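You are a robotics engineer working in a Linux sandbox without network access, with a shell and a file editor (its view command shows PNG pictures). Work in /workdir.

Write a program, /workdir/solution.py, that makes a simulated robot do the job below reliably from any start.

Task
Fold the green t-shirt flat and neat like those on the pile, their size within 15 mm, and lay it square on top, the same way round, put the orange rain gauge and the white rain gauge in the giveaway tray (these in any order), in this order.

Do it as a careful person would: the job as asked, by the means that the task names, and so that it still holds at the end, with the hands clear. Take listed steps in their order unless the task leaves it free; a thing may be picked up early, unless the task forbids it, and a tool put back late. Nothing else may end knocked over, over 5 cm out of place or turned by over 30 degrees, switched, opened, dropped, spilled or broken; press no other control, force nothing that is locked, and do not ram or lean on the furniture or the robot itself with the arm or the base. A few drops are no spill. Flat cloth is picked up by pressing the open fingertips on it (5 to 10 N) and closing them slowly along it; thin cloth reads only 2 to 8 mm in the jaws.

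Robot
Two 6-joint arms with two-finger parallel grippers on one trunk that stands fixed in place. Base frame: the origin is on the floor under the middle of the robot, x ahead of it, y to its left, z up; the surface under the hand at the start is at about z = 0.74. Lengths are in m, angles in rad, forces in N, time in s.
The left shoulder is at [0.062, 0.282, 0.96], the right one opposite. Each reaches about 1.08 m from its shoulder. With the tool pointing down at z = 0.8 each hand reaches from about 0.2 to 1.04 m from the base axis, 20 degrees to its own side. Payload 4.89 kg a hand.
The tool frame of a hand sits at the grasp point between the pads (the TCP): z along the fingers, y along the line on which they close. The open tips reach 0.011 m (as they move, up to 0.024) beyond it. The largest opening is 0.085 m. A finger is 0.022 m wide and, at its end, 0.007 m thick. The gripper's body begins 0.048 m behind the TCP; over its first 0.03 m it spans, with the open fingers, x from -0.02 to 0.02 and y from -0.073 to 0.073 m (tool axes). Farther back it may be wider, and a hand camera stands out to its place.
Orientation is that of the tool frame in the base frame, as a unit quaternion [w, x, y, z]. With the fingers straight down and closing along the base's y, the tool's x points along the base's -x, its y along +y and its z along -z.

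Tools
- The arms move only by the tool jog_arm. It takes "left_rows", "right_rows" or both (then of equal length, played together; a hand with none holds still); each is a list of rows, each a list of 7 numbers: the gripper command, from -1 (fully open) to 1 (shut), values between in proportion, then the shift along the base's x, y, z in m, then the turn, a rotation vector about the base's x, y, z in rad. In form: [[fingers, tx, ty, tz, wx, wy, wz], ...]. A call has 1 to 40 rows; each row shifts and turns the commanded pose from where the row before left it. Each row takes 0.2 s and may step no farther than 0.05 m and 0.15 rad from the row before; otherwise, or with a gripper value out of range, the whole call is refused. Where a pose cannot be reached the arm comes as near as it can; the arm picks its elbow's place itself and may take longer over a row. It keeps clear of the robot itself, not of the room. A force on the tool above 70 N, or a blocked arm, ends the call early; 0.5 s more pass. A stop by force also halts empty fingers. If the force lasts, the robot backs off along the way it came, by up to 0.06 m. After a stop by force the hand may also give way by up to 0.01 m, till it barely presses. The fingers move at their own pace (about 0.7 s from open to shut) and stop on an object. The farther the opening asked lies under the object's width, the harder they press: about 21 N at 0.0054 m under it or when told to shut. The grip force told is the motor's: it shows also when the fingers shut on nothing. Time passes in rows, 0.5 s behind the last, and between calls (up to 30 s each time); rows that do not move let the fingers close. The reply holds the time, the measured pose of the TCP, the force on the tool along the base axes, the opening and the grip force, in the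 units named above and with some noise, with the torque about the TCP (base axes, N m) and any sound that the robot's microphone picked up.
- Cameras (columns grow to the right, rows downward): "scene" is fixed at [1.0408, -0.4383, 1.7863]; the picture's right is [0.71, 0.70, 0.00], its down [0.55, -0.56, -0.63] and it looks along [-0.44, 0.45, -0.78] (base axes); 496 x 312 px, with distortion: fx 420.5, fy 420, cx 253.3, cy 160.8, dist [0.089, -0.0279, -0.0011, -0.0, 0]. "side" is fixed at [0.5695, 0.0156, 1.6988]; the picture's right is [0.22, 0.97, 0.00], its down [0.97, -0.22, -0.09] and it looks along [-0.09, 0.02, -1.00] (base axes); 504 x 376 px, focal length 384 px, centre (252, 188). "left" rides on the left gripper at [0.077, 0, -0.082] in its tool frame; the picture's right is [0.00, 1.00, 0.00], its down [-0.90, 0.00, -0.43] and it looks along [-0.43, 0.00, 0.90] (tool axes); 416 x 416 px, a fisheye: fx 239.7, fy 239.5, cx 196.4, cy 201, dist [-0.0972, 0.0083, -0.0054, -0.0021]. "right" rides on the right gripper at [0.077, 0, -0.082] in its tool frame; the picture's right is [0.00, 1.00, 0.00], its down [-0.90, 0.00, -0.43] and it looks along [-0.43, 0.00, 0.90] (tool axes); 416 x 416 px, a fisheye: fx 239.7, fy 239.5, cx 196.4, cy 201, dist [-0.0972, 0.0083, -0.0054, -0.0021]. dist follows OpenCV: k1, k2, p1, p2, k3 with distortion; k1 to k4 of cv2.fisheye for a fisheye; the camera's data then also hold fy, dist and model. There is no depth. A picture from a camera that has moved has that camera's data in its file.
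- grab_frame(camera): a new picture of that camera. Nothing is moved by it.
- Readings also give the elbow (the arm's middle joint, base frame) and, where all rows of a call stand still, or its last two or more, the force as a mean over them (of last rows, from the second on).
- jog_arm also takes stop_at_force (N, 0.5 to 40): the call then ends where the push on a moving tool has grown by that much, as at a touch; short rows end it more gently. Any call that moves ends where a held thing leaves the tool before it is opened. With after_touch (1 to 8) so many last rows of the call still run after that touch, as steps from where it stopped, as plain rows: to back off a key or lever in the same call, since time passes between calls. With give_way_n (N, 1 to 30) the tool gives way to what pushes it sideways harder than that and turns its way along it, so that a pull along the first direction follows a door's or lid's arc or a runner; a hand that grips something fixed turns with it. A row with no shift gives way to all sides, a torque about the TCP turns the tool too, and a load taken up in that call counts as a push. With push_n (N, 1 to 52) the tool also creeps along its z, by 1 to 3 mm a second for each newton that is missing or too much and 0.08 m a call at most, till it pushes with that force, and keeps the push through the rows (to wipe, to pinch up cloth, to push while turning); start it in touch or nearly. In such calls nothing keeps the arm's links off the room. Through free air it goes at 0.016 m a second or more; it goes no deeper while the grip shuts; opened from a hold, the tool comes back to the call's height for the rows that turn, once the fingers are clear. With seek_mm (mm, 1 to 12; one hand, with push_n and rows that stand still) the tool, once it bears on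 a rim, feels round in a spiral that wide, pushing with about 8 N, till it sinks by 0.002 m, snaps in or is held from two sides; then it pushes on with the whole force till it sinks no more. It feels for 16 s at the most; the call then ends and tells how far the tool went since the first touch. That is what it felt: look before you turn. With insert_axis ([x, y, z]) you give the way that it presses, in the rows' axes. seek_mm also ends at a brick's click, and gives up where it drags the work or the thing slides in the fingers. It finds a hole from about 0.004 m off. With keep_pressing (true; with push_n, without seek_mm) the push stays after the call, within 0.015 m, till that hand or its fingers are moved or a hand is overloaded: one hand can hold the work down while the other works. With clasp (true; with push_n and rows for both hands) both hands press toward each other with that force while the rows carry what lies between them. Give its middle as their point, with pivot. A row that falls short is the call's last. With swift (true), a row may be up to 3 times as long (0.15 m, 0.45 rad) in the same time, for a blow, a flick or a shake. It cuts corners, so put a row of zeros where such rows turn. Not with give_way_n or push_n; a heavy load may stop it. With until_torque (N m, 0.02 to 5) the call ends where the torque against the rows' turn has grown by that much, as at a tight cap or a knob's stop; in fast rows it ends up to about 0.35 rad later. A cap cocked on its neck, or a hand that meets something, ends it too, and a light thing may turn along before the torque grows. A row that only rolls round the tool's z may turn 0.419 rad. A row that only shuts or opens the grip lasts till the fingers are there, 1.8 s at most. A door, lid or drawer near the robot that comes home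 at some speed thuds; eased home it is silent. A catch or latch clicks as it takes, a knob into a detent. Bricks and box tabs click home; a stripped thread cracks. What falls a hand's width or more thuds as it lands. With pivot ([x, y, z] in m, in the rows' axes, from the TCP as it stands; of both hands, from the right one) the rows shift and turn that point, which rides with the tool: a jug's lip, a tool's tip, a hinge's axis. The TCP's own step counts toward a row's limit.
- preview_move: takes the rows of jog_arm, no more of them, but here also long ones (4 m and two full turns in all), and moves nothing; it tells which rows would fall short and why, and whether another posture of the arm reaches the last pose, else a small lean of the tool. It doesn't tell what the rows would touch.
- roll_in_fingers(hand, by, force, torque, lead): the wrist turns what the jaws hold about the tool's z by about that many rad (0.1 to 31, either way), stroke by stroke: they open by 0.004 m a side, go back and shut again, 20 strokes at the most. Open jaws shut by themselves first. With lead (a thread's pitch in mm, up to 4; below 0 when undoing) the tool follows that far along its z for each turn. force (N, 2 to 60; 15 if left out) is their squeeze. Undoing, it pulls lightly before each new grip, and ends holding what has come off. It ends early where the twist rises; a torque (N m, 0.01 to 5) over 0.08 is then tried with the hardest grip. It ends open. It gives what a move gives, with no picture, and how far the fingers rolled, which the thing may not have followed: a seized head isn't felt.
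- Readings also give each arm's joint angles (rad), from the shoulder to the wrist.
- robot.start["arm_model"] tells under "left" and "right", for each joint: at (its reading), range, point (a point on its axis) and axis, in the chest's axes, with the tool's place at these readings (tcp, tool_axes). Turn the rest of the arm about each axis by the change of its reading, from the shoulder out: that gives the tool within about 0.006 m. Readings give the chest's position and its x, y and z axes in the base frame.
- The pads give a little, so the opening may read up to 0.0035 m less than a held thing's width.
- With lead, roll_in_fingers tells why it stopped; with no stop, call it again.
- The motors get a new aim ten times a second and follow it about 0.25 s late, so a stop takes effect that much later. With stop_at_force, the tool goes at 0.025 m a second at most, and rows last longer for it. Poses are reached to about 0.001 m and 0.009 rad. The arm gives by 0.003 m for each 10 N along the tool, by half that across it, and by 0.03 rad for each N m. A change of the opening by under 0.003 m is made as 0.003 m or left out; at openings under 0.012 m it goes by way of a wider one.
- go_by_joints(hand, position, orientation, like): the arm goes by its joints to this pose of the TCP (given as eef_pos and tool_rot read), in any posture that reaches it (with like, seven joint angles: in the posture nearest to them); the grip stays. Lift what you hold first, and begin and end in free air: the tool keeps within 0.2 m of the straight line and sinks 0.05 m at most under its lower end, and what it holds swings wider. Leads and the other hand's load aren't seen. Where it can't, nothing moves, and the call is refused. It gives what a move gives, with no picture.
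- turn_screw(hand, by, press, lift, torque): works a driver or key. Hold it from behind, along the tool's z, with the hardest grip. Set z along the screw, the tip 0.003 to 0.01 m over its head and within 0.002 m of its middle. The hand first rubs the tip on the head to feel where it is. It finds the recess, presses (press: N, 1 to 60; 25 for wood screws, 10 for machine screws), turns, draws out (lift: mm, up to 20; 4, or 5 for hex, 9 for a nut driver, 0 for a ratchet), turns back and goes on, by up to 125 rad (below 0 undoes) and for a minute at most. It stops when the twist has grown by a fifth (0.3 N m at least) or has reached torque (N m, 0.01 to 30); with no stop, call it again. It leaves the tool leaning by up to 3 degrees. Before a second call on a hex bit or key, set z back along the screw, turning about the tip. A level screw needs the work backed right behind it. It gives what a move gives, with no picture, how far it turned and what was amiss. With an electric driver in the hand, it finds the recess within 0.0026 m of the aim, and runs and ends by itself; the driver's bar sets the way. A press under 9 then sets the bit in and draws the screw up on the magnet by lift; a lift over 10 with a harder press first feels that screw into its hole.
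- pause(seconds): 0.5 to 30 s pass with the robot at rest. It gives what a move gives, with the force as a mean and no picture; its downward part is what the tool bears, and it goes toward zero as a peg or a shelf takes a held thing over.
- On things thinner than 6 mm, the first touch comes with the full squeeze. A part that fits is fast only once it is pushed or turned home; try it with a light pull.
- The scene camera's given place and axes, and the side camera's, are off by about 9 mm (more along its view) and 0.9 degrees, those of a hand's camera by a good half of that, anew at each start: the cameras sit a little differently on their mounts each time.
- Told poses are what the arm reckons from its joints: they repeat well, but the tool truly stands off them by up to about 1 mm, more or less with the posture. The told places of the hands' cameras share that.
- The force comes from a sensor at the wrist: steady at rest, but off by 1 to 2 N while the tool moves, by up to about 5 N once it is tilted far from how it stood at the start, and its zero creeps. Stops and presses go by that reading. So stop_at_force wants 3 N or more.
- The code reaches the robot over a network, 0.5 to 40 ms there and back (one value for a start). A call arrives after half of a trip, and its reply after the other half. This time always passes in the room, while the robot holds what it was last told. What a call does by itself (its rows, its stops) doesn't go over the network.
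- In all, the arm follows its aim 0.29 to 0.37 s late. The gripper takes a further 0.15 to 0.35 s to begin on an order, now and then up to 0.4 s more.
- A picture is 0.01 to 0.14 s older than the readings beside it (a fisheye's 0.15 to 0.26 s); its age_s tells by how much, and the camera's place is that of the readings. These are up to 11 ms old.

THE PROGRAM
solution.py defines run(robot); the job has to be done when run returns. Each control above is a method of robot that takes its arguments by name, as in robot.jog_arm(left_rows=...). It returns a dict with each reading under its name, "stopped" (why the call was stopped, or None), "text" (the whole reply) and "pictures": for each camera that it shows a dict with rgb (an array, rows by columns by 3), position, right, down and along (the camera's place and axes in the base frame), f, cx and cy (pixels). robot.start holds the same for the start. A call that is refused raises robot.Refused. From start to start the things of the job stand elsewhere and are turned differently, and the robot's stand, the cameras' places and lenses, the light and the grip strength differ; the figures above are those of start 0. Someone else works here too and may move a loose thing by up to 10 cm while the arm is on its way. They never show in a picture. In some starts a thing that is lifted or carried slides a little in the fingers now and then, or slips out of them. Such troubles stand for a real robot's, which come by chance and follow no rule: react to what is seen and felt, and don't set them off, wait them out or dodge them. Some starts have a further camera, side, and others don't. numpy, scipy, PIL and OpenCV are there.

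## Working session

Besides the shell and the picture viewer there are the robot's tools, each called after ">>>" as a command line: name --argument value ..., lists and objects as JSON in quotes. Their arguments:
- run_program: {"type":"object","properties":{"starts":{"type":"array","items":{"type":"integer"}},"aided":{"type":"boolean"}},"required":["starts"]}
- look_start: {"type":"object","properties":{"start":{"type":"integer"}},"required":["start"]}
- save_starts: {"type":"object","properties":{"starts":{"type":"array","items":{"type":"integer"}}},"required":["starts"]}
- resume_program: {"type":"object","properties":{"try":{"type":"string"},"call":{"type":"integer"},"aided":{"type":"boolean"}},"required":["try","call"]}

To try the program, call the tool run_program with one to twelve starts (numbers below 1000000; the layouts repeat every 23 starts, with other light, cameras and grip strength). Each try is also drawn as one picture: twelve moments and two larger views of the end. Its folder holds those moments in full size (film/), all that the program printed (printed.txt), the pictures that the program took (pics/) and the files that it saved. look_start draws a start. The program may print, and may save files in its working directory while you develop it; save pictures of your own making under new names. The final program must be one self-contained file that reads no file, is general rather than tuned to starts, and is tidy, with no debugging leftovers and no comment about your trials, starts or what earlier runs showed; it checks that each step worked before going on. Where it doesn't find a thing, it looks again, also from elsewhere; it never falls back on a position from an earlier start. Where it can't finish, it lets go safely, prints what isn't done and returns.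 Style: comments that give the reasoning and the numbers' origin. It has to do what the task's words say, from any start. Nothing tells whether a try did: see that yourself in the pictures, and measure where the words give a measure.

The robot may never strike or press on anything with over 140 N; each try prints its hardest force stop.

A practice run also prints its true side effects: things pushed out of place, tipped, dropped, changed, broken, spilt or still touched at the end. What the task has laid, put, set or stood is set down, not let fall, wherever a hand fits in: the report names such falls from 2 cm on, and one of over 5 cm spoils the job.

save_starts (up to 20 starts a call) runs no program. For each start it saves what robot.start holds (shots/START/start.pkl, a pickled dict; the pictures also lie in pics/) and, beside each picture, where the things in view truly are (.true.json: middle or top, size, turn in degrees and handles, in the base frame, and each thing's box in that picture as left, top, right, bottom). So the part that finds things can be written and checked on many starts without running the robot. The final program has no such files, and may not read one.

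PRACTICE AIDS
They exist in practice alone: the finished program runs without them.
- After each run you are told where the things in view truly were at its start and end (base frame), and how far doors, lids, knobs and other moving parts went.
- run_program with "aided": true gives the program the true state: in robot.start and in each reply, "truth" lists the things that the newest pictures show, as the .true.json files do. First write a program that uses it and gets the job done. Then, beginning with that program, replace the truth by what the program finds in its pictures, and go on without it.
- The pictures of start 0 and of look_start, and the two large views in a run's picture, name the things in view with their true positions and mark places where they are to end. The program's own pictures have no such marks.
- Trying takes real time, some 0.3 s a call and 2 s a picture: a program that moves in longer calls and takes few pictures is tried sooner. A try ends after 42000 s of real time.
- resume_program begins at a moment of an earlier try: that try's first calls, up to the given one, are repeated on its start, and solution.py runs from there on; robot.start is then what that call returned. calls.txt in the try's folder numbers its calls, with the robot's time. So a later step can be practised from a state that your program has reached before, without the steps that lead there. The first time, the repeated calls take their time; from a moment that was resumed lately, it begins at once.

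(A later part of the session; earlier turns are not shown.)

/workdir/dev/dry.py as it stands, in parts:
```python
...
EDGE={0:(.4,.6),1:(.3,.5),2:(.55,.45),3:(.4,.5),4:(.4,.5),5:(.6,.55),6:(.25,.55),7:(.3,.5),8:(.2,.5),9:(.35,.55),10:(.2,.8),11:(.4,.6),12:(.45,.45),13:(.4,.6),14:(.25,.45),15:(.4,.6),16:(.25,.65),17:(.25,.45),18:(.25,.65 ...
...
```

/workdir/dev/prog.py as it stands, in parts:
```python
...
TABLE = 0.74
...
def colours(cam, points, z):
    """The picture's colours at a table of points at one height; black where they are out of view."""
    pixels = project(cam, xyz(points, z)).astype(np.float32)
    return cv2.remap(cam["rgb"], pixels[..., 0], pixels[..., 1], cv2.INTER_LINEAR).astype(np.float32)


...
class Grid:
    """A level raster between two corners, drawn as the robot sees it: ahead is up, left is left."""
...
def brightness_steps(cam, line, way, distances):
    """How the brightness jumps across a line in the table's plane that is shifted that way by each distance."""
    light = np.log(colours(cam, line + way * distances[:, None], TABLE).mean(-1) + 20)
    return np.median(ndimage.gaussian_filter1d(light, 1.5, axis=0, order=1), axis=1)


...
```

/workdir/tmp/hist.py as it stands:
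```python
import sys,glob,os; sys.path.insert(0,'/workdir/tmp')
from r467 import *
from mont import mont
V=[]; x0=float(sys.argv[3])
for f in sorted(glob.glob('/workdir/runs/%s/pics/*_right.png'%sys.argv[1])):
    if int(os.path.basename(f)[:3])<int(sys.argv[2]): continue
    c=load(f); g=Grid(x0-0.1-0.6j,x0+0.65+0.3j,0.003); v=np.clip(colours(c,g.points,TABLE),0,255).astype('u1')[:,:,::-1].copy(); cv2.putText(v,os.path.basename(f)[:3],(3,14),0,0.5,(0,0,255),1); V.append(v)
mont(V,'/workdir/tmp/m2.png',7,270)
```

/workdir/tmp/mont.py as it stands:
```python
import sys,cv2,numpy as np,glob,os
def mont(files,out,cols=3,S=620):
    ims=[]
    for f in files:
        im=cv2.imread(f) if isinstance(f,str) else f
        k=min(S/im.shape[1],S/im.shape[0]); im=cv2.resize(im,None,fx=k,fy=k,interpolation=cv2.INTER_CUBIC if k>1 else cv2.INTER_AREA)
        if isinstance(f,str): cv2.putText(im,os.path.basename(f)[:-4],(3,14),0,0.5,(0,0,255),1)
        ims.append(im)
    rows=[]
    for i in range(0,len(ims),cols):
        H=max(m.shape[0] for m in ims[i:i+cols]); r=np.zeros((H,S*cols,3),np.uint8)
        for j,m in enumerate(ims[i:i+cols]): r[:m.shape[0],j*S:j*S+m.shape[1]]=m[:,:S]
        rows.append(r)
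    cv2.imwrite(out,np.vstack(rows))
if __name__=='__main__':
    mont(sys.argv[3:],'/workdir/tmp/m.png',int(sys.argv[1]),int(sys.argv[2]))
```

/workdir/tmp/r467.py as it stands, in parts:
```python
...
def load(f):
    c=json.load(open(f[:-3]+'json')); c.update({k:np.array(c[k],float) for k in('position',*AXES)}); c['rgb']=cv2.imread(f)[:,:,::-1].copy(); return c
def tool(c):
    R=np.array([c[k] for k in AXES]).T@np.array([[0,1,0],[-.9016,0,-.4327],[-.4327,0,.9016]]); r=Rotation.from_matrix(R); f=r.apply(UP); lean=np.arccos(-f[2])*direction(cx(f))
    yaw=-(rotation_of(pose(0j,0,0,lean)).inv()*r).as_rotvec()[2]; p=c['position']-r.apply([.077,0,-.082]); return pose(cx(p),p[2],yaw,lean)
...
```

View /workdir/tmp/m.png

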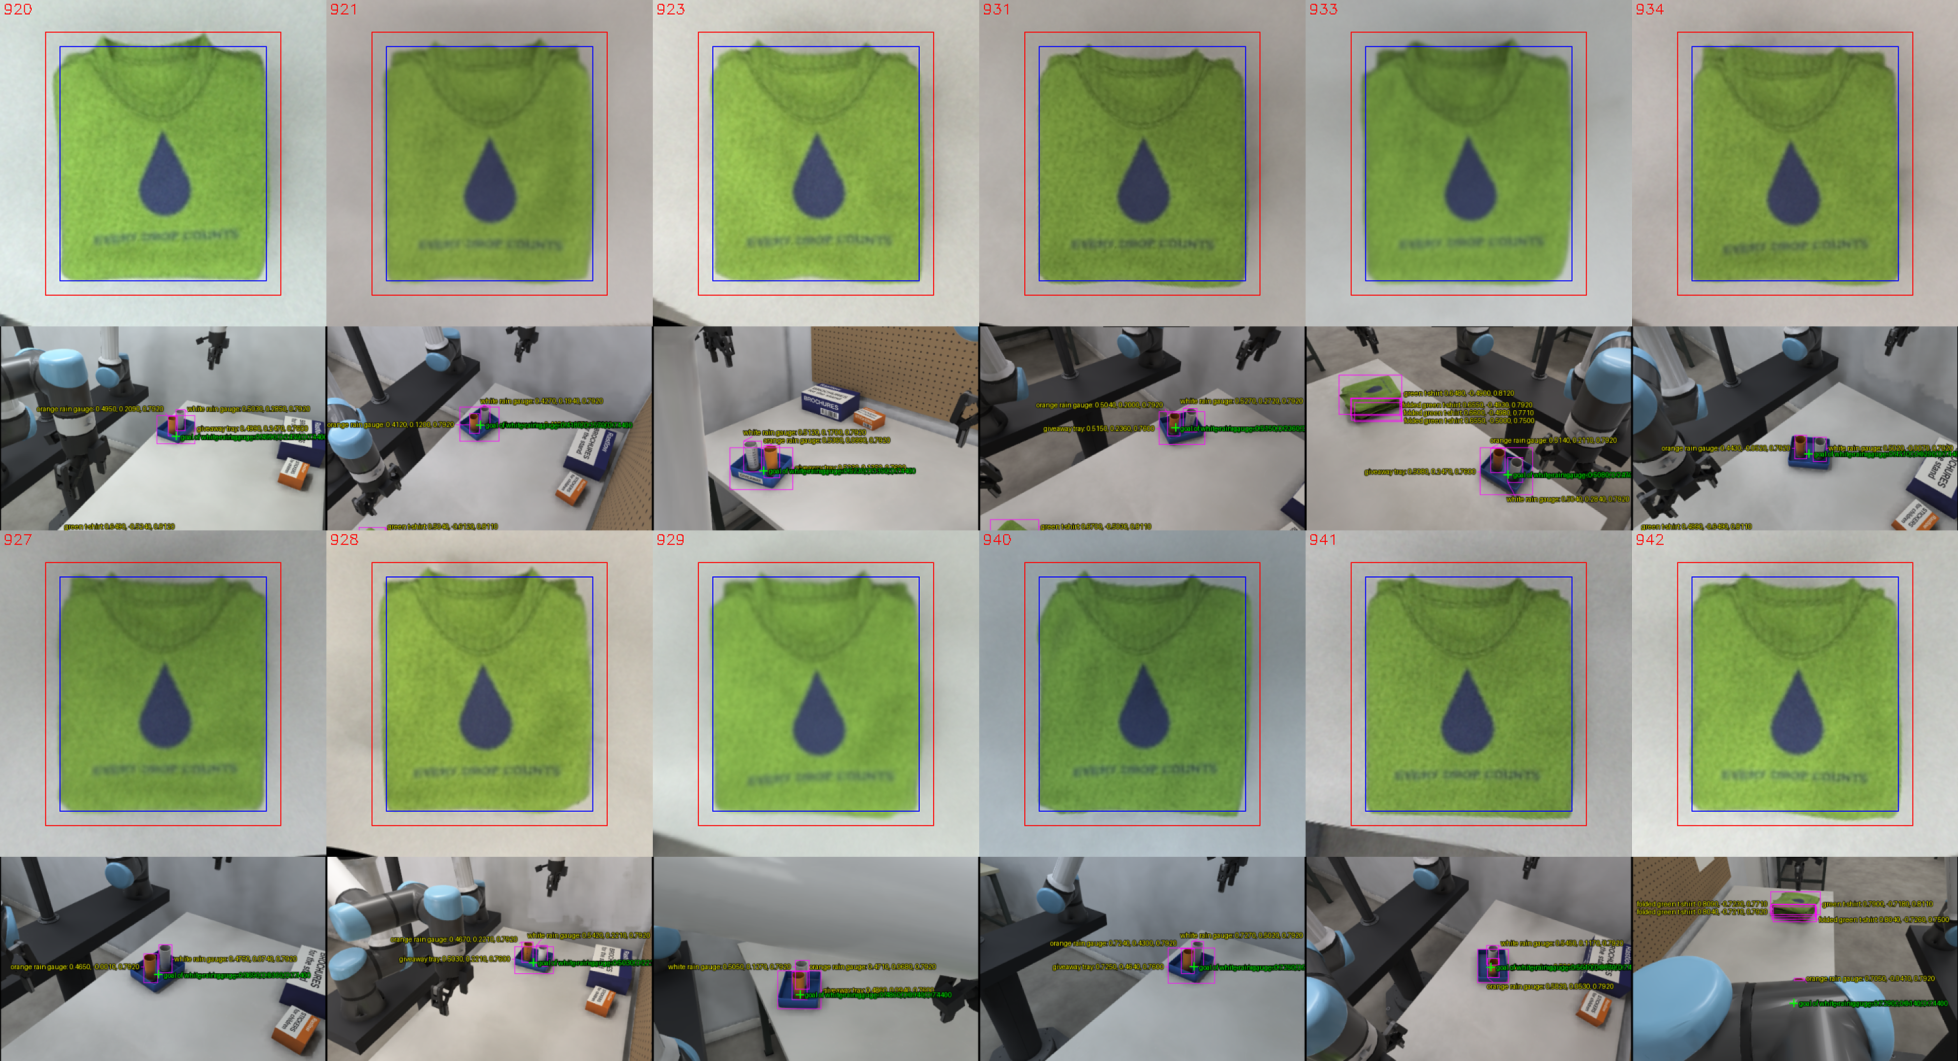

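>>> run_program --starts '[2302,2304,2305,2306,2310,2312,2315,2316,2317,2318,2319,4602]'

```text
start 2302: the program ran to its end; ended at 834 s after 413 calls; force stops 0; side effects: none; picture: runs/059_start2302/film.png
truly, at the start (base frame, m): green t-shirt middle [0.826, -0.377, 0.766], its own corners (two of the hem, then the upper outer ends) [[0.784, -0.418, 0.746], [0.791, -0.365, 0.742], [0.848, -0.404, 0.741], [0.771, -0.241, 0.747]], the middle of its top edge [0.849, -0.326, 0.742], 20% lying open; orange rain gauge middle [0.942, 0.064, 0.788], turned -45.0 degrees; giveaway tray top [0.768, 0.021, 0.744], turned -89.0 degrees; white rain gauge middle [0.899, -0.088, 0.788], turned -13.0 degrees; giveaway tray middle [0.768, 0.021, 0.76], turned -89.0 degrees
truly, at the end (base frame, m): green t-shirt middle [0.844, -0.686, 0.811], its own corners (two of the hem, then the upper outer ends) [[0.98, -0.696, 0.804], [0.926, -0.734, 0.804], [0.875, -0.648, 0.803], [0.85, -0.714, 0.814]], the middle of its top edge [0.953, -0.744, 0.808], 29% lying open; orange rain gauge middle [0.771, -0.014, 0.792], turned -127.0 degrees; giveaway tray top [0.768, 0.022, 0.744], turned -88.0 degrees; white rain gauge middle [0.768, 0.059, 0.792], turned 78.0 degrees; folded green t-shirt middle [0.857, -0.691, 0.792], turned -117.0 degrees; folded green t-shirt middle [0.862, -0.688, 0.771], turned -116.0 degrees; folded green t-shirt middle [0.857, -0.69, 0.75], turned -117.0 degrees
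Once more: no free sleeve shows beside the hem
Once more: a pose is out of reach
Once more: the shirt hung short, so it was not held by a corner
Once more: no free sleeve shows beside the hem
The folded shirt measures 0.253 by 0.219 m.
The shirt is on the pile and both gauges are in the tray.

start 2304: the program ran to its end; ended at 354 s after 240 calls; force stops 0; side effects: none; picture: runs/059_start2304/film.png
truly, at the start (base frame, m): green t-shirt middle [0.611, -0.26, 0.766], its own corners (two of the hem, then the upper outer ends) [[0.565, -0.298, 0.746], [0.576, -0.246, 0.742], [0.63, -0.29, 0.741], [0.567, -0.121, 0.747]], the middle of its top edge [0.638, -0.212, 0.742], 20% lying open; orange rain gauge middle [0.793, 0.041, 0.788], turned -130.0 degrees; giveaway tray top [0.519, 0.157, 0.744], turned -72.0 degrees; white rain gauge middle [0.776, 0.196, 0.788], turned -39.0 degrees; giveaway tray middle [0.519, 0.157, 0.76], turned -72.0 degrees; folded green t-shirt middle [0.692, -0.654, 0.792], turned -109.0 degrees; folded green t-shirt middle [0.698, -0.654, 0.771], turned -108.0 degrees; folded green t-shirt middle [0.69, -0.657, 0.75], turned -110.0 degrees
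truly, at the end (base frame, m): green t-shirt middle [0.682, -0.663, 0.811], its own corners (two of the hem, then the upper outer ends) [[0.827, -0.644, 0.804], [0.783, -0.707, 0.804], [0.722, -0.631, 0.803], [0.672, -0.704, 0.812]], the middle of its top edge [0.794, -0.694, 0.811], 30% lying open; orange rain gauge middle [0.532, 0.121, 0.792], turned 144.0 degrees; giveaway tray top [0.519, 0.157, 0.744], turned -72.0 degrees; white rain gauge middle [0.509, 0.193, 0.792], turned -109.0 degrees; folded green t-shirt middle [0.697, -0.665, 0.792], turned -109.0 degrees; folded green t-shirt middle [0.701, -0.666, 0.771], turned -108.0 degrees; folded green t-shirt middle [0.697, -0.669, 0.75], turned -110.0 degrees; giveaway tray middle [0.519, 0.157, 0.76], turned -72.0 degrees
The folded shirt measures 0.254 by 0.220 m.
The shirt is on the pile and both gauges are in the tray.

start 2305: the program ran to its end; ended at 382 s after 248 calls; force stops 0; side effects: none; picture: runs/059_start2305/film.png
truly, at the start (base frame, m): green t-shirt middle [0.924, -0.192, 0.766], its own corners (two of the hem, then the upper outer ends) [[0.865, -0.201, 0.746], [0.901, -0.162, 0.742], [0.925, -0.227, 0.741], [0.957, -0.05, 0.747]], the middle of its top edge [0.972, -0.164, 0.742], 20% lying open; orange rain gauge middle [0.752, 0.37, 0.788], turned -165.0 degrees; giveaway tray top [0.766, 0.077, 0.744], turned -77.0 degrees; white rain gauge middle [0.922, 0.323, 0.788], turned -155.0 degrees; giveaway tray middle [0.766, 0.077, 0.76], turned -77.0 degrees
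truly, at the end (base frame, m): green t-shirt middle [0.921, -0.56, 0.812], its own corners (two of the hem, then the upper outer ends) [[1.04, -0.527, 0.805], [1.005, -0.572, 0.804], [0.956, -0.515, 0.803], [0.94, -0.595, 0.814]], the middle of its top edge [1.048, -0.56, 0.806], 29% lying open; orange rain gauge middle [0.776, 0.041, 0.792], turned 119.0 degrees; giveaway tray top [0.767, 0.077, 0.744], turned -77.0 degrees; white rain gauge middle [0.758, 0.111, 0.792], turned 118.0 degrees; folded green t-shirt middle [0.928, -0.56, 0.792], turned -93.0 degrees; folded green t-shirt middle [0.932, -0.557, 0.771], turned -92.0 degrees; folded green t-shirt middle [0.928, -0.564, 0.75], turned -93.0 degrees; giveaway tray middle [0.767, 0.077, 0.76], turned -77.0 degrees
The folded shirt measures 0.257 by 0.221 m.
The shirt is on the pile and both gauges are in the tray.

start 2306: the program ran to its end; ended at 348 s after 227 calls; force stops 0; side effects: none; picture: runs/059_start2306/film.png
truly, at the start (base frame, m): green t-shirt middle [0.551, -0.252, 0.766], its own corners (two of the hem, then the upper outer ends) [[0.492, -0.261, 0.746], [0.528, -0.222, 0.742], [0.552, -0.287, 0.741], [0.584, -0.11, 0.747]], the middle of its top edge [0.599, -0.224, 0.742], 20% lying open; orange rain gauge middle [0.674, -0.049, 0.788], turned 91.0 degrees; giveaway tray top [0.452, 0.109, 0.744], turned -96.0 degrees; white rain gauge middle [0.619, 0.255, 0.788], turned 57.0 degrees; giveaway tray middle [0.452, 0.109, 0.76], turned -96.0 degrees; folded green t-shirt middle [0.483, -0.556, 0.792], turned -97.0 degrees; folded green t-shirt middle [0.487, -0.556, 0.771], turned -96.0 degrees; brochure box middle [0.895, 0.32, 0.785], turned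 -86.0 degrees; folded green t-shirt middle [0.481, -0.563, 0.75], turned -98.0 degrees
truly, at the end (base frame, m): green t-shirt middle [0.479, -0.556, 0.812], its own corners (two of the hem, then the upper outer ends) [[0.602, -0.505, 0.804], [0.583, -0.571, 0.804], [0.507, -0.51, 0.803], [0.499, -0.601, 0.814]], the middle of its top edge [0.604, -0.562, 0.808], 28% lying open; orange rain gauge middle [0.448, 0.074, 0.792], turned -179.0 degrees; giveaway tray top [0.452, 0.11, 0.744], turned -96.0 degrees; white rain gauge middle [0.456, 0.15, 0.792], turned 141.0 degrees; folded green t-shirt middle [0.486, -0.557, 0.792], turned -96.0 degrees; folded green t-shirt middle [0.491, -0.556, 0.771], turned -95.0 degrees; folded green t-shirt middle [0.486, -0.562, 0.75], turned -97.0 degrees; giveaway tray middle [0.452, 0.11, 0.76], turned -96.0 degrees
The folded shirt measures 0.253 by 0.216 m.
The shirt is on the pile and both gauges are in the tray.

start 2310: the program ran to its end; ended at 321 s after 211 calls; force stops 0; side effects: none; picture: runs/059_start2310/film.png
truly, at the start (base frame, m): green t-shirt middle [0.453, 0.086, 0.766], its own corners (two of the hem, then the upper outer ends) [[0.405, 0.051, 0.746], [0.419, 0.102, 0.742], [0.47, 0.056, 0.741], [0.416, 0.228, 0.747]], the middle of its top edge [0.482, 0.133, 0.742], 20% lying open; orange rain gauge middle [0.525, 0.214, 0.788], turned -180.0 degrees; giveaway tray top [0.353, 0.317, 0.744], turned -111.0 degrees; white rain gauge middle [0.644, 0.336, 0.788], turned -29.0 degrees; giveaway tray middle [0.353, 0.317, 0.76], turned -111.0 degrees; folded green t-shirt middle [0.469, -0.315, 0.792], turned -69.0 degrees; folded green t-shirt middle [0.472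, -0.309, 0.771], turned -68.0 degrees
truly, at the end (base frame, m): green t-shirt middle [0.465, -0.316, 0.812], its own corners (two of the hem, then the upper outer ends) [[0.541, -0.243, 0.804], [0.567, -0.295, 0.804], [0.477, -0.26, 0.803], [0.484, -0.345, 0.818]], the middle of its top edge [0.58, -0.261, 0.804], 29% lying open; orange rain gauge middle [0.342, 0.282, 0.792], turned -111.0 degrees; giveaway tray top [0.354, 0.316, 0.744], turned -111.0 degrees; white rain gauge middle [0.369, 0.35, 0.792], turned 39.0 degrees; folded green t-shirt middle [0.471, -0.315, 0.792], turned -68.0 degrees; folded green t-shirt middle [0.475, -0.309, 0.771], turned -67.0 degrees; folded green t-shirt middle [0.473, -0.314, 0.75], turned -69.0 degrees; brochure box middle [0.845, 0.57, 0.785], turned -86.0 degrees
The folded shirt measures 0.253 by 0.216 m.
The shirt is on the pile and both gauges are in the tray.

start 2312: the program ran to its end; ended at 453 s after 270 calls; force stops 0; side effects: none; picture: runs/059_start2312/film.png
truly, at the start (base frame, m): green t-shirt middle [0.75, -0.275, 0.766], its own corners (two of the hem, then the upper outer ends) [[0.702, -0.309, 0.746], [0.717, -0.258, 0.742], [0.767, -0.305, 0.741], [0.717, -0.133, 0.747]], the middle of its top edge [0.781, -0.229, 0.742], 20% lying open; orange rain gauge middle [0.811, 0.266, 0.788], turned 112.0 degrees; giveaway tray top [0.607, 0.152, 0.744], turned -80.0 degrees; white rain gauge middle [0.776, -0.007, 0.788], turned 111.0 degrees; giveaway tray middle [0.607, 0.152, 0.76], turned -80.0 degrees
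truly, at the end (base frame, m): green t-shirt middle [0.62, -0.778, 0.812], its own corners (two of the hem, then the upper outer ends) [[0.748, -0.737, 0.803], [0.722, -0.805, 0.804], [0.644, -0.734, 0.803], [0.639, -0.815, 0.81]], the middle of its top edge [0.74, -0.779, 0.809], 30% lying open; orange rain gauge middle [0.613, 0.116, 0.792], turned 31.0 degrees; giveaway tray top [0.606, 0.152, 0.744], turned -80.0 degrees; white rain gauge middle [0.6, 0.19, 0.792], turned 30.0 degrees; giveaway tray middle [0.606, 0.152, 0.76], turned -80.0 degrees; folded green t-shirt middle [0.627, -0.777, 0.792], turned -90.0 degrees; folded green t-shirt middle [0.634, -0.771, 0.771], turned -88.0 degrees; folded green t-shirt middle [0.629, -0.778, 0.75], turned -90.0 degrees
Once more: an arm fell short
The folded shirt measures 0.250 by 0.220 m.
The shirt is on the pile and both gauges are in the tray.

start 2315: the program ran to its end; ended at 2 s after 3 calls; force stops 0; side effects: none; picture: runs/059_start2315/film.png
truly, at the start (base frame, m): green t-shirt middle [0.662, -0.185, 0.766], its own corners (two of the hem, then the upper outer ends) [[0.61, -0.216, 0.746], [0.63, -0.166, 0.742], [0.676, -0.217, 0.741], [0.64, -0.041, 0.747]], the middle of its top edge [0.696, -0.142, 0.742], 20% lying open; orange rain gauge middle [0.699, 0.237, 0.788], turned -10.0 degrees; giveaway tray top [0.68, 0.097, 0.744], turned 94.0 degrees; white rain gauge middle [0.602, 0.364, 0.788], turned 123.0 degrees; folded green t-shirt middle [0.676, -0.47, 0.792], turned -62.0 degrees; folded green t-shirt middle [0.678, -0.464, 0.771], turned -61.0 degrees; folded green t-shirt middle [0.677, -0.472, 0.75], turned -64.0 degrees; giveaway tray middle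 [0.68, 0.097, 0.76], turned 94.0 degrees
truly, at the end (base frame, m): green t-shirt middle [0.662, -0.185, 0.766], its own corners (two of the hem, then the upper outer ends) [[0.61, -0.216, 0.746], [0.63, -0.166, 0.742], [0.676, -0.217, 0.741], [0.64, -0.041, 0.747]], the middle of its top edge [0.696, -0.142, 0.742], 20% lying open; orange rain gauge middle [0.699, 0.237, 0.788], turned -10.0 degrees; giveaway tray top [0.68, 0.097, 0.744], turned 94.0 degrees; white rain gauge middle [0.602, 0.364, 0.788], turned 123.0 degrees
Nothing is done: a pose is out of reach

start 2316: the program ran to its end; ended at 316 s after 212 calls; force stops 0; side effects: none; picture: runs/059_start2316/film.png
truly, at the start (base frame, m): green t-shirt middle [0.561, -0.119, 0.766], its own corners (two of the hem, then the upper outer ends) [[0.502, -0.129, 0.746], [0.538, -0.089, 0.742], [0.563, -0.154, 0.741], [0.591, 0.024, 0.747]], the middle of its top edge [0.608, -0.09, 0.742], 20% lying open; orange rain gauge middle [0.534, 0.191, 0.788], turned 91.0 degrees; giveaway tray top [0.342, 0.243, 0.744], turned -90.0 degrees; white rain gauge middle [0.699, 0.253, 0.788], turned 66.0 degrees; giveaway tray middle [0.342, 0.243, 0.76], turned -90.0 degrees; brochure box middle [0.895, 0.42, 0.785], turned -86.0 degrees; folded green t-shirt middle [0.54, -0.501, 0.792], turned -112.0 degrees
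truly, at the end (base frame, m): green t-shirt middle [0.533, -0.501, 0.812], its own corners (two of the hem, then the upper outer ends) [[0.681, -0.499, 0.801], [0.621, -0.54, 0.803], [0.573, -0.477, 0.803], [0.521, -0.526, 0.812]], the middle of its top edge [0.652, -0.532, 0.809], 30% lying open; orange rain gauge middle [0.344, 0.21, 0.792], turned -179.0 degrees; giveaway tray top [0.345, 0.244, 0.744], turned -90.0 degrees; white rain gauge middle [0.343, 0.285, 0.792], turned 159.0 degrees; folded green t-shirt middle [0.544, -0.503, 0.792], turned -111.0 degrees; folded green t-shirt middle [0.549, -0.502, 0.771], turned -109.0 degrees; folded green t-shirt middle [0.543, -0.503, 0.75], turned -112.0 degrees; giveaway tray middle [0.345, 0.244, 0.76], turned -90.0 degrees
The folded shirt measures 0.253 by 0.220 m.
The shirt is on the pile and both gauges are in the tray.

start 2317: the program ran to its end; ended at 346 s after 239 calls; force stops 0; side effects: none; picture: runs/059_start2317/film.png
truly, at the start (base frame, m): green t-shirt middle [0.518, -0.363, 0.766], its own corners (two of the hem, then the upper outer ends) [[0.468, -0.396, 0.746], [0.486, -0.345, 0.742], [0.534, -0.394, 0.741], [0.49, -0.22, 0.747]], the middle of its top edge [0.551, -0.318, 0.742], 20% lying open; orange rain gauge middle [0.696, 0.056, 0.788], turned 91.0 degrees; giveaway tray top [0.415, 0.051, 0.744], turned 144.0 degrees; white rain gauge middle [0.679, 0.145, 0.788], turned -158.0 degrees; giveaway tray middle [0.415, 0.051, 0.76], turned 144.0 degrees; brochure box middle [0.895, 0.22, 0.785], turned -86.0 degrees
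truly, at the end (base frame, m): green t-shirt middle [0.561, -0.766, 0.811], its own corners (two of the hem, then the upper outer ends) [[0.688, -0.736, 0.804], [0.662, -0.798, 0.804], [0.581, -0.72, 0.803], [0.584, -0.806, 0.814]], the middle of its top edge [0.679, -0.796, 0.811], 29% lying open; orange rain gauge middle [0.448, 0.033, 0.792], turned 56.0 degrees; giveaway tray top [0.418, 0.052, 0.744], turned 145.0 degrees; white rain gauge middle [0.389, 0.074, 0.792], turned 166.0 degrees; folded green t-shirt middle [0.57, -0.769, 0.792], turned -101.0 degrees; folded green t-shirt middle [0.575, -0.774, 0.771], turned -100.0 degrees; folded green t-shirt middle [0.572, -0.78, 0.75], turned -101.0 degrees
The folded shirt measures 0.251 by 0.220 m.
The shirt is on the pile and both gauges are in the tray.

start 2318: the program ran to its end; ended at 336 s after 219 calls; force stops 0; side effects: none; picture: runs/059_start2318/film.png
truly, at the start (base frame, m): green t-shirt middle [0.531, -0.153, 0.766], its own corners (two of the hem, then the upper outer ends) [[0.479, -0.183, 0.746], [0.499, -0.133, 0.742], [0.544, -0.186, 0.741], [0.512, -0.009, 0.747]], the middle of its top edge [0.566, -0.111, 0.742], 20% lying open; orange rain gauge middle [0.603, 0.299, 0.788], turned -170.0 degrees; giveaway tray top [0.399, 0.202, 0.744], turned -102.0 degrees; white rain gauge middle [0.63, 0.109, 0.788], turned 149.0 degrees; giveaway tray middle [0.399, 0.202, 0.76], turned -102.0 degrees; brochure box middle [0.895, 0.42, 0.785], turned -86.0 degrees; sticker box middle [0.895, 0.2, 0.765], turned -97.0 degrees
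truly, at the end (base frame, m): green t-shirt middle [0.444, -0.555, 0.812], its own corners (two of the hem, then the upper outer ends) [[0.553, -0.502, 0.804], [0.548, -0.542, 0.804], [0.464, -0.506, 0.803], [0.465, -0.596, 0.813]], the middle of its top edge [0.568, -0.526, 0.809], 28% lying open; orange rain gauge middle [0.393, 0.168, 0.792], turned -93.0 degrees; giveaway tray top [0.4, 0.203, 0.744], turned -102.0 degrees; white rain gauge middle [0.408, 0.24, 0.792], turned -134.0 degrees; folded green t-shirt middle [0.447, -0.553, 0.792], turned -81.0 degrees; folded green t-shirt middle [0.453, -0.542, 0.771], turned -80.0 degrees; folded green t-shirt middle [0.451, -0.547, 0.75], turned -82.0 degrees; giveaway tray middle [0.4, 0.203, 0.76], turned -102.0 degrees
The folded shirt measures 0.255 by 0.218 m.
The shirt is on the pile and both gauges are in the tray.

start 2319: the program ran to its end; ended at 379 s after 251 calls; force stops 0; side effects: none; picture: runs/059_start2319/film.png
truly, at the start (base frame, m): green t-shirt middle [0.951, -0.34, 0.766], its own corners (two of the hem, then the upper outer ends) [[0.909, -0.382, 0.746], [0.916, -0.329, 0.742], [0.973, -0.367, 0.741], [0.894, -0.205, 0.747]], the middle of its top edge [0.974, -0.289, 0.742], 20% lying open; orange rain gauge middle [0.792, 0.138, 0.788], turned -138.0 degrees; giveaway tray top [0.813, -0.059, 0.744], turned 168.0 degrees; white rain gauge middle [0.901, 0.107, 0.788], turned -134.0 degrees
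truly, at the end (base frame, m): green t-shirt middle [0.912, -0.695, 0.811], its own corners (two of the hem, then the upper outer ends) [[1.013, -0.589, 0.803], [1.026, -0.674, 0.803], [0.914, -0.645, 0.803], [0.942, -0.726, 0.812]], the middle of its top edge [1.02, -0.654, 0.813], 30% lying open; orange rain gauge middle [0.777, -0.051, 0.792], turned -151.0 degrees; giveaway tray top [0.813, -0.06, 0.744], turned 168.0 degrees; white rain gauge middle [0.849, -0.068, 0.792], turned -147.0 degrees; folded green t-shirt middle [0.924, -0.687, 0.792], turned -71.0 degrees; folded green t-shirt middle [0.929, -0.682, 0.771], turned -70.0 degrees; folded green t-shirt middle [0.928, -0.687, 0.75], turned -71.0 degrees
The folded shirt measures 0.249 by 0.221 m.
The shirt is on the pile and both gauges are in the tray.

start 4602: the program ran to its end; ended at 509 s after 294 calls; force stops 0; side effects: none; picture: runs/059_start4602/film.png
truly, at the start (base frame, m): green t-shirt middle [0.826, -0.377, 0.766], its own corners (two of the hem, then the upper outer ends) [[0.784, -0.419, 0.746], [0.791, -0.365, 0.742], [0.848, -0.404, 0.741], [0.771, -0.242, 0.747]], the middle of its top edge [0.849, -0.326, 0.742], 20% lying open; orange rain gauge middle [0.942, 0.064, 0.788], turned -45.0 degrees; giveaway tray top [0.768, 0.021, 0.744], turned -89.0 degrees; white rain gauge middle [0.899, -0.088, 0.788], turned -13.0 degrees; giveaway tray middle [0.768, 0.021, 0.76], turned -89.0 degrees
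truly, at the end (base frame, m): green t-shirt middle [0.84, -0.687, 0.811], its own corners (two of the hem, then the upper outer ends) [[0.987, -0.697, 0.804], [0.926, -0.736, 0.804], [0.877, -0.66, 0.803], [0.841, -0.726, 0.812]], the middle of its top edge [0.95, -0.735, 0.809], 30% lying open; orange rain gauge middle [0.767, -0.018, 0.792], turned -135.0 degrees; giveaway tray top [0.766, 0.02, 0.744], turned -90.0 degrees; white rain gauge middle [0.767, 0.057, 0.792], turned 60.0 degrees; folded green t-shirt middle [0.857, -0.694, 0.792], turned -117.0 degrees; folded green t-shirt middle [0.862, -0.69, 0.771], turned -116.0 degrees; folded green t-shirt middle [0.857, -0.692, 0.75], turned -117.0 degrees
Once more: the shirt hung short, so it was not held by a corner
The folded shirt measures 0.251 by 0.223 m.
The shirt is on the pile and both gauges are in the tray.
```

```bash
cd /workdir
python tmp/ev.py 059 2302:0.857:-0.691:-117 2304:0.697:-0.665:-109 2305:0.928:-0.56:-93 2306:0.486:-0.557:-96 2310:0.471:-0.315:-68 2312:0.627:-0.777:-90 2316:0.544:-0.503:-111 2317:0.57:-0.769:-101 2318:0.447:-0.553:-81 2319:0.924:-0.687:-71 4602:0.857:-0.694:-117; python - <<'EOF'
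import sys,glob; sys.path.insert(0,'/workdir/tmp')
from r467 import *
m=cv2.imread('/workdir/tmp/m.png'); h=len(m)//2; m=np.hstack([m[:h],m[h:]]); cv2.imwrite('/workdir/tmp/m.png',cv2.resize(m,None,fx=0.55,fy=0.55,interpolation=cv2.INTER_AREA))
F=sorted(glob.glob('/workdir/runs/059_start2315/pics/*.png')); print([f[-14:] for f in F])
cams=[load(f) for f in F if f.split('/')[-1][:3] in('002','003')]
xs = np.arange(0.14, 0.8, 0.003)
J=[brightness_steps(cam, 1j * np.linspace(-0.5, 0.3, 81), 1, xs) for cam in cams]; j=sum(J)
k=(j == ndimage.maximum_filter1d(j, 9)) & (j > 0.2 * j.max()); print(xs[k],j[k],J[0][k],J[1][k])
g=Grid(0.05-0.8j,1.05+0.7j,0.003); cv2.imwrite('/workdir/tmp/m2.png',np.hstack([np.clip(colours(c,g.points,TABLE),0,255).astype('u1')[:,:,::-1] for c in cams]))
EOF
```

```text
2302 fit 0.29 pile moved 0.006 -0.0deg | x -0.131 0.122 y -0.109 0.109 size 0.253 x 0.218 | box 0.252 x 0.218 turn -0.5 fill 0.93 letters -1.7deg
2304 fit 0.30 pile moved 0.011 -0.6deg | x -0.133 0.122 y -0.112 0.107 size 0.255 x 0.219 | box 0.253 x 0.220 turn -0.8 fill 0.96 letters 1.5deg
2305 fit 0.23 pile moved 0.004 -0.1deg | x -0.126 0.129 y -0.108 0.112 size 0.255 x 0.220 | box 0.255 x 0.220 turn -0.0 fill 0.91 letters 2.9deg
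2306 fit 0.25 pile moved 0.004 0.6deg | x -0.127 0.127 y -0.106 0.110 size 0.253 x 0.216 | box 0.250 x 0.214 turn 2.0 fill 0.93 letters 2.4deg
2310 fit 0.19 pile moved 0.002 1.1deg | x -0.125 0.128 y -0.107 0.109 size 0.253 x 0.216 | box 0.249 x 0.213 turn 2.1 fill 0.94 letters 2.9deg
2312 fit 0.14 pile moved 0.001 0.3deg | x -0.123 0.125 y -0.109 0.111 size 0.248 x 0.220 | box 0.246 x 0.222 turn -0.9 fill 0.95 letters 0.6deg
2316 fit 0.30 pile moved 0.005 0.8deg | x -0.128 0.122 y -0.112 0.108 size 0.250 x 0.220 | box 0.249 x 0.221 turn -0.6 fill 0.93 letters 2.9deg
2317 fit 0.17 pile moved 0.004 0.1deg | x -0.126 0.124 y -0.108 0.112 size 0.250 x 0.220 | box 0.247 x 0.221 turn -1.1 fill 0.94 letters -2.6deg
2318 fit 0.30 pile moved 0.010 1.4deg | x -0.120 0.132 y -0.109 0.108 size 0.252 x 0.217 | box 0.251 x 0.216 turn 0.5 fill 0.94 letters 2.9deg
2319 fit 0.23 pile moved 0.004 0.1deg | x -0.127 0.120 y -0.113 0.108 size 0.247 x 0.221 | box 0.247 x 0.221 turn -0.0 fill 0.95 letters 0.6deg
4602 fit 0.46 pile moved 0.003 0.4deg | x -0.134 0.117 y -0.112 0.108 size 0.251 x 0.220 | box 0.251 x 0.220 turn 0.0 fill 0.93 letters 2.4deg
['s/000_left.png', '/000_right.png', '/000_scene.png', 's/000_side.png', 's/002_left.png', '/003_right.png']
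[0.149 0.17  0.269 0.287 0.395 0.41  0.764] [0.039 0.09  0.023 0.025 0.101 0.11  0.064] [ 0.107  0.     0.01   0.01   0.101 -0.     0.055] [-0.068  0.09   0.013  0.015 -0.     0.11   0.009]
```

View /workdir/tmp/m.png

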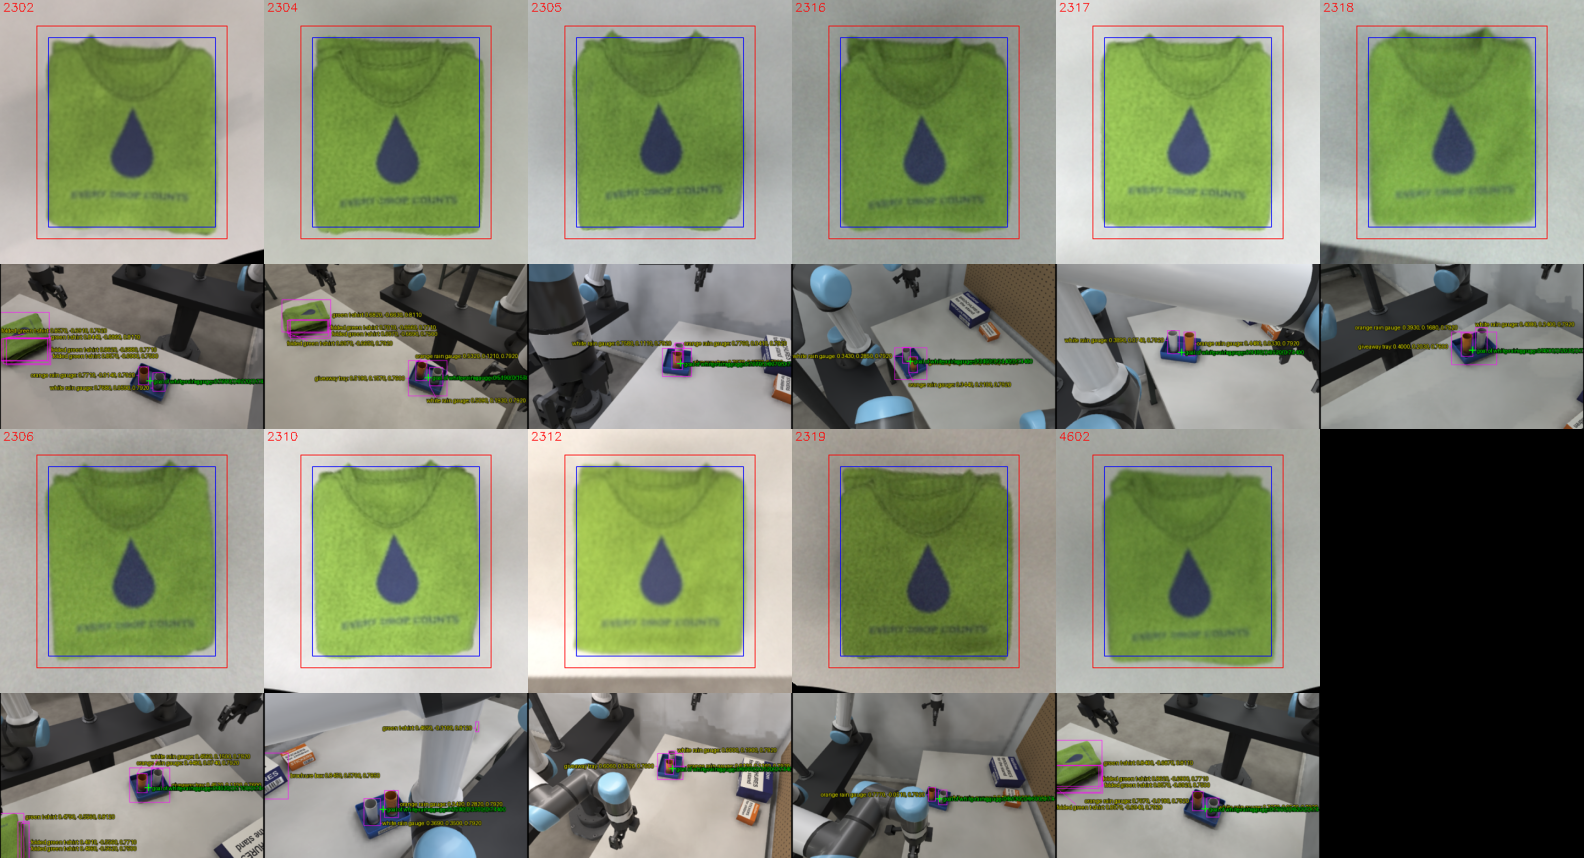

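View /workdir/tmp/m2.png

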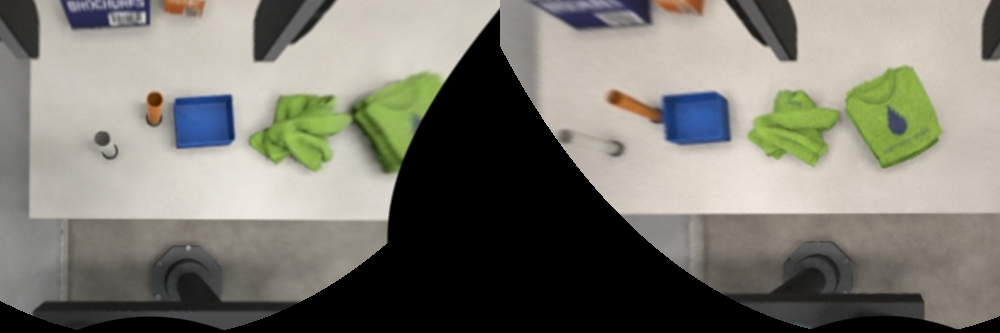

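```bash
cd /workdir; cat > tmp/tb.py <<'EOF'
import sys,glob,os; sys.path.insert(0,'/workdir/tmp')
from r467 import *
from dry import EDGE
def steps(cam,line,way,d,q,ab=False):
    light=np.log(colours(cam,line+way*d[:,None],TABLE).mean(-1)+20); s=ndimage.gaussian_filter1d(light,1.5,axis=0,order=1)
    return np.quantile(ndimage.maximum_filter1d(np.abs(s) if ab else s,3,axis=0),q,axis=1)
R=[];seen=set()
for D in sorted(glob.glob('/workdir/runs/0*_start*')):
    S=int(D.split('start')[-1].split('_')[0]); f=[D+'/pics/'+n for n in('002_left.png','003_right.png','005_left.png')]
    if S in seen or not all(map(os.path.exists,f)): continue
    cams=list(map(load,f))
    if abs(tool(cams[0])[2]-1.25)>0.01: continue
    seen.add(S); near,left=EDGE[S%23]; xs=np.arange(0.14,0.8,0.003); r=[S,near]
    for cam,y in zip(cams,(0.1,-0.35)):
        j=steps(cam,1j*(y+np.linspace(-0.3,0.3,61)),1,xs,0.15); t=np.abs(xs-near)<0.025
        r+=[j[t].max(),xs[t][j[t].argmax()]-near,j[xs>near+0.03].max()]
    ys,line=np.arange(0.3,1.0,0.003),near+np.linspace(0.03,0.5,48); t=np.abs(ys-left)<0.025
    j=sum(np.abs(brightness_steps(c,line,1j,ys)) for c in(cams[0],cams[2])); r+=[j[t].max(),j[~t].max(),ys[~t][j[~t].argmax()]-left]
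    R.append(r)
R=np.array(R); print(len(R)); print('min',R.min(0)); print('max',R.max(0)); print(R[np.argsort(R[:,8]/R[:,9])[:6]]); print(R[np.argsort(np.minimum(R[:,2],R[:,5]))[:4]]); print(R[np.argsort(R[:,8])[:4]])
EOF
python tmp/tb.py; python tmp/hist.py 059_start2302 100 0.55
```

```text
82
min [40.     0.2    0.075 -0.019 -0.002  0.075 -0.012 -0.002  0.075  0.007
 -0.281]
max [4602.       0.65     0.157    0.01     0.005    0.154    0.014    0.007
    0.279    0.048    0.217]
[[700.      0.2     0.086  -0.006  -0.      0.084  -0.009  -0.      0.113
    0.048   0.025]
 [ 66.      0.6     0.124  -0.004  -0.001   0.109   0.008  -0.      0.085
    0.034  -0.254]
 [470.      0.2     0.091  -0.003   0.002   0.088   0.009   0.004   0.129
    0.042   0.025]
 [ 79.      0.2     0.075   0.006   0.005   0.082  -0.003   0.001   0.139
    0.034  -0.026]
 [928.      0.2     0.079   0.      0.005   0.101  -0.006   0.001   0.202
    0.031   0.13 ]
 [ 40.      0.25    0.099  -0.002   0.      0.086   0.004   0.      0.216
    0.033   0.144]]
[[239.      0.35    0.097   0.      0.      0.075   0.006   0.002   0.179
    0.019   0.137]
 [ 79.      0.2     0.075   0.006   0.005   0.082  -0.003   0.001   0.139
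    0.034  -0.026]
 [921.      0.3     0.093   0.008   0.001   0.077  -0.001   0.002   0.192
    0.023   0.148]
 [928.      0.2     0.079   0.      0.005   0.101  -0.006   0.001   0.202
    0.031   0.13 ]]
[[250.      0.6     0.137  -0.007  -0.001   0.118   0.005   0.      0.075
    0.011  -0.239]
 [940.      0.6     0.128  -0.004  -0.001   0.119   0.005  -0.      0.085
    0.008   0.106]
 [ 66.      0.6     0.124  -0.004  -0.001   0.109   0.008  -0.      0.085
    0.034  -0.254]
 [ 43.      0.6     0.129   0.005  -0.001   0.133  -0.007   0.      0.088
    0.011  -0.281]]
```

View /workdir/tmp/m2.png

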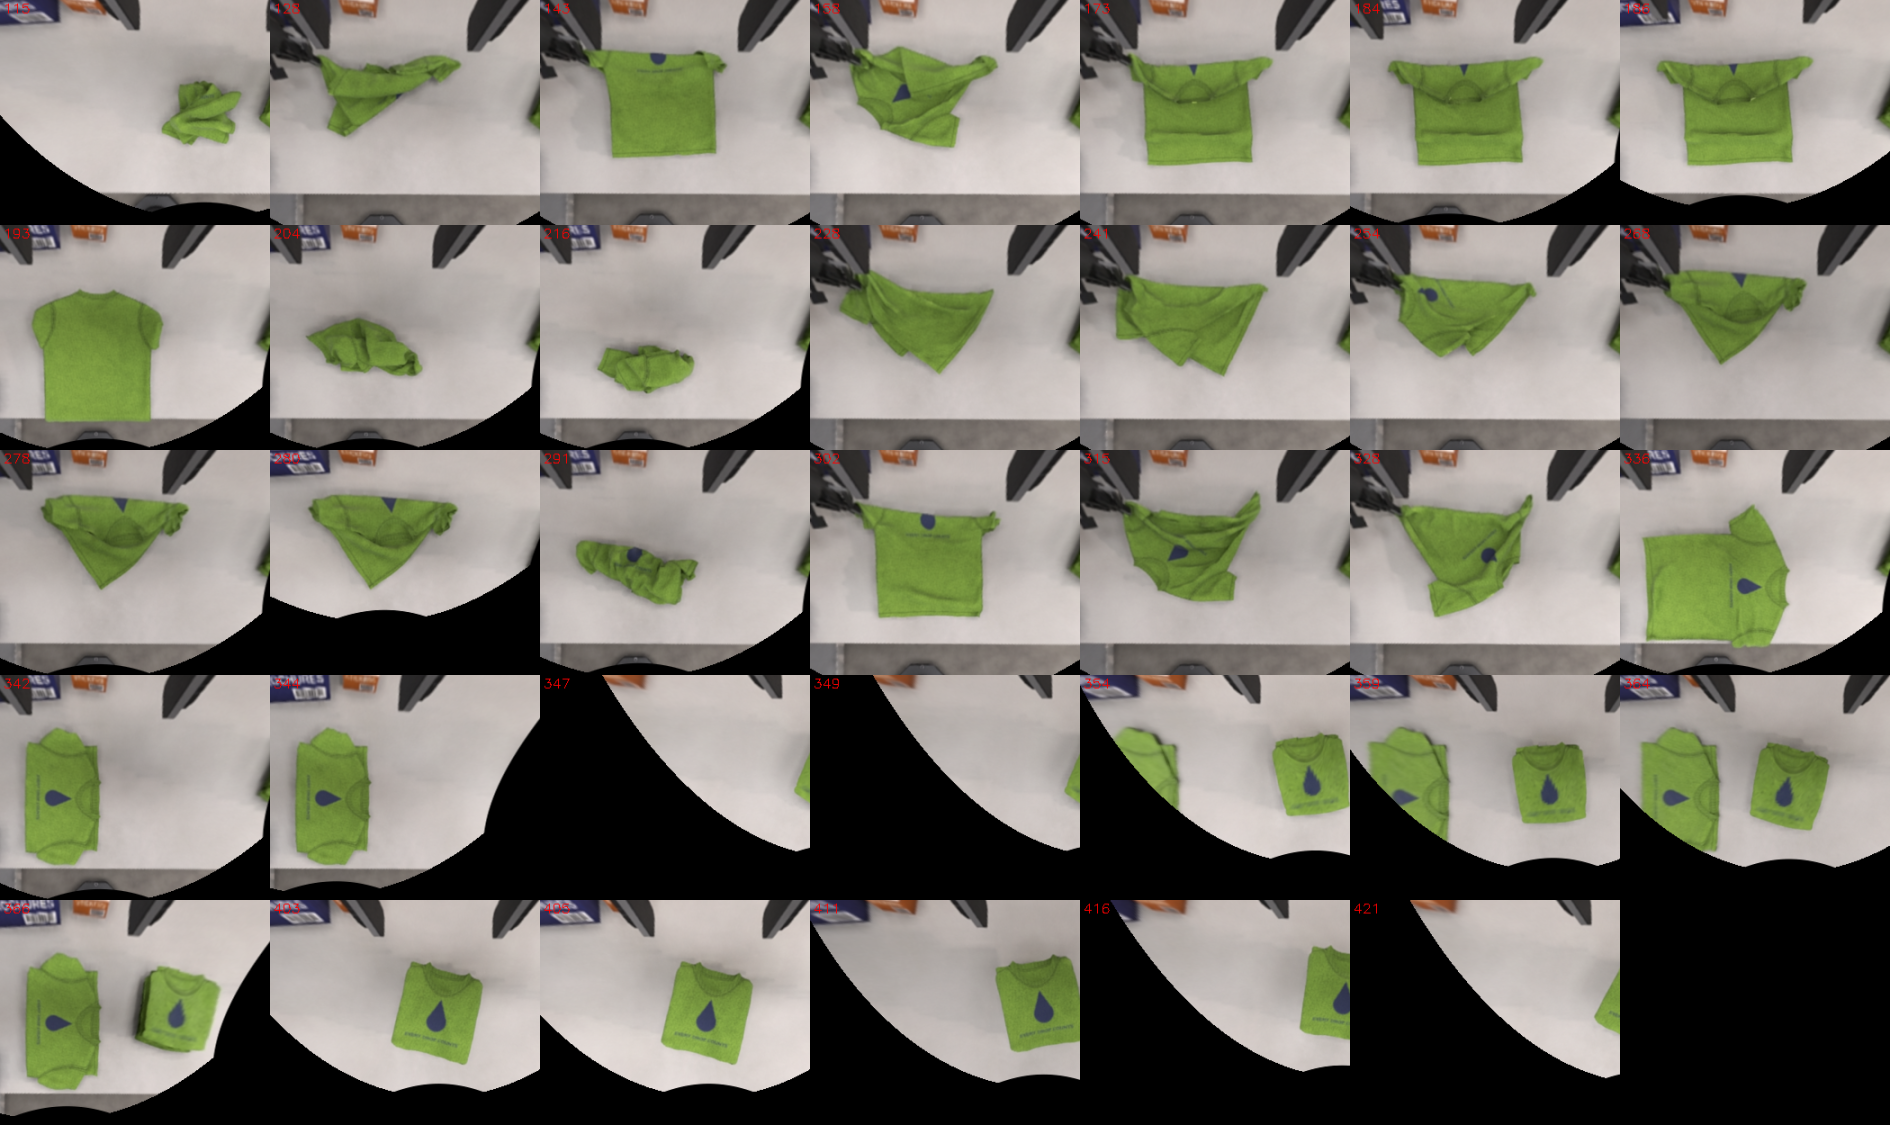

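```bash
cd /workdir; cat > tmp/hist2.py <<'EOF'
import sys,glob,os; sys.path.insert(0,'/workdir/tmp')
from r467 import *
from mont import mont
from dry import EDGE
V=[]
for a in sys.argv[1:]:
    run,lo,hi=a.split(':'); x0=EDGE[int(run.split('start')[1])%23][0]
    for f in sorted(glob.glob('/workdir/runs/%s/pics/*t.png'%run)):
        n=int(os.path.basename(f)[:3])
        if not int(lo)<=n<=int(hi): continue
        c=load(f); g=Grid(x0-0.1-0.6j,x0+0.65+0.35j,0.003); v=np.clip(colours(c,g.points,TABLE),0,255).astype('u1')[:,:,::-1].copy(); cv2.putText(v,run[9:]+' '+os.path.basename(f)[:5],(3,240),0,0.6,(0,0,255),2); V.append(v)
mont(V,'/workdir/tmp/m2.png',8,235)
EOF
python tmp/hist2.py 059_start2312:105:195 059_start4602:105:220 059_start2302:190:215; python - <<'EOF'
import re
L=open('/workdir/runs/059_start2312/calls.txt').read().split('\n'); print('\n'.join(l[:110] for l in L[128:150]))
EOF
```

```text
129 195.1 s grab_frame
130 197.0 s jog_arm
131 198.7 s jog_arm
132 205.9 s jog_arm
133 212.4 s jog_arm
134 212.4 s grab_frame
135 219.7 s jog_arm
136 222.6 s jog_arm
137 225.8 s jog_arm
138 227.9 s jog_arm
139 228.9 s jog_arm
140 230.8 s jog_arm
141 230.8 s grab_frame
142 234.9 s jog_arm
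143 239.2 s jog_arm
144 240.9 s jog_arm
145 245.6 s jog_arm
146 247.6 s jog_arm
147 249.5 s jog_arm
148 249.6 s grab_frame
149 253.3 s jog_arm
150 255.8 s jog_arm
```

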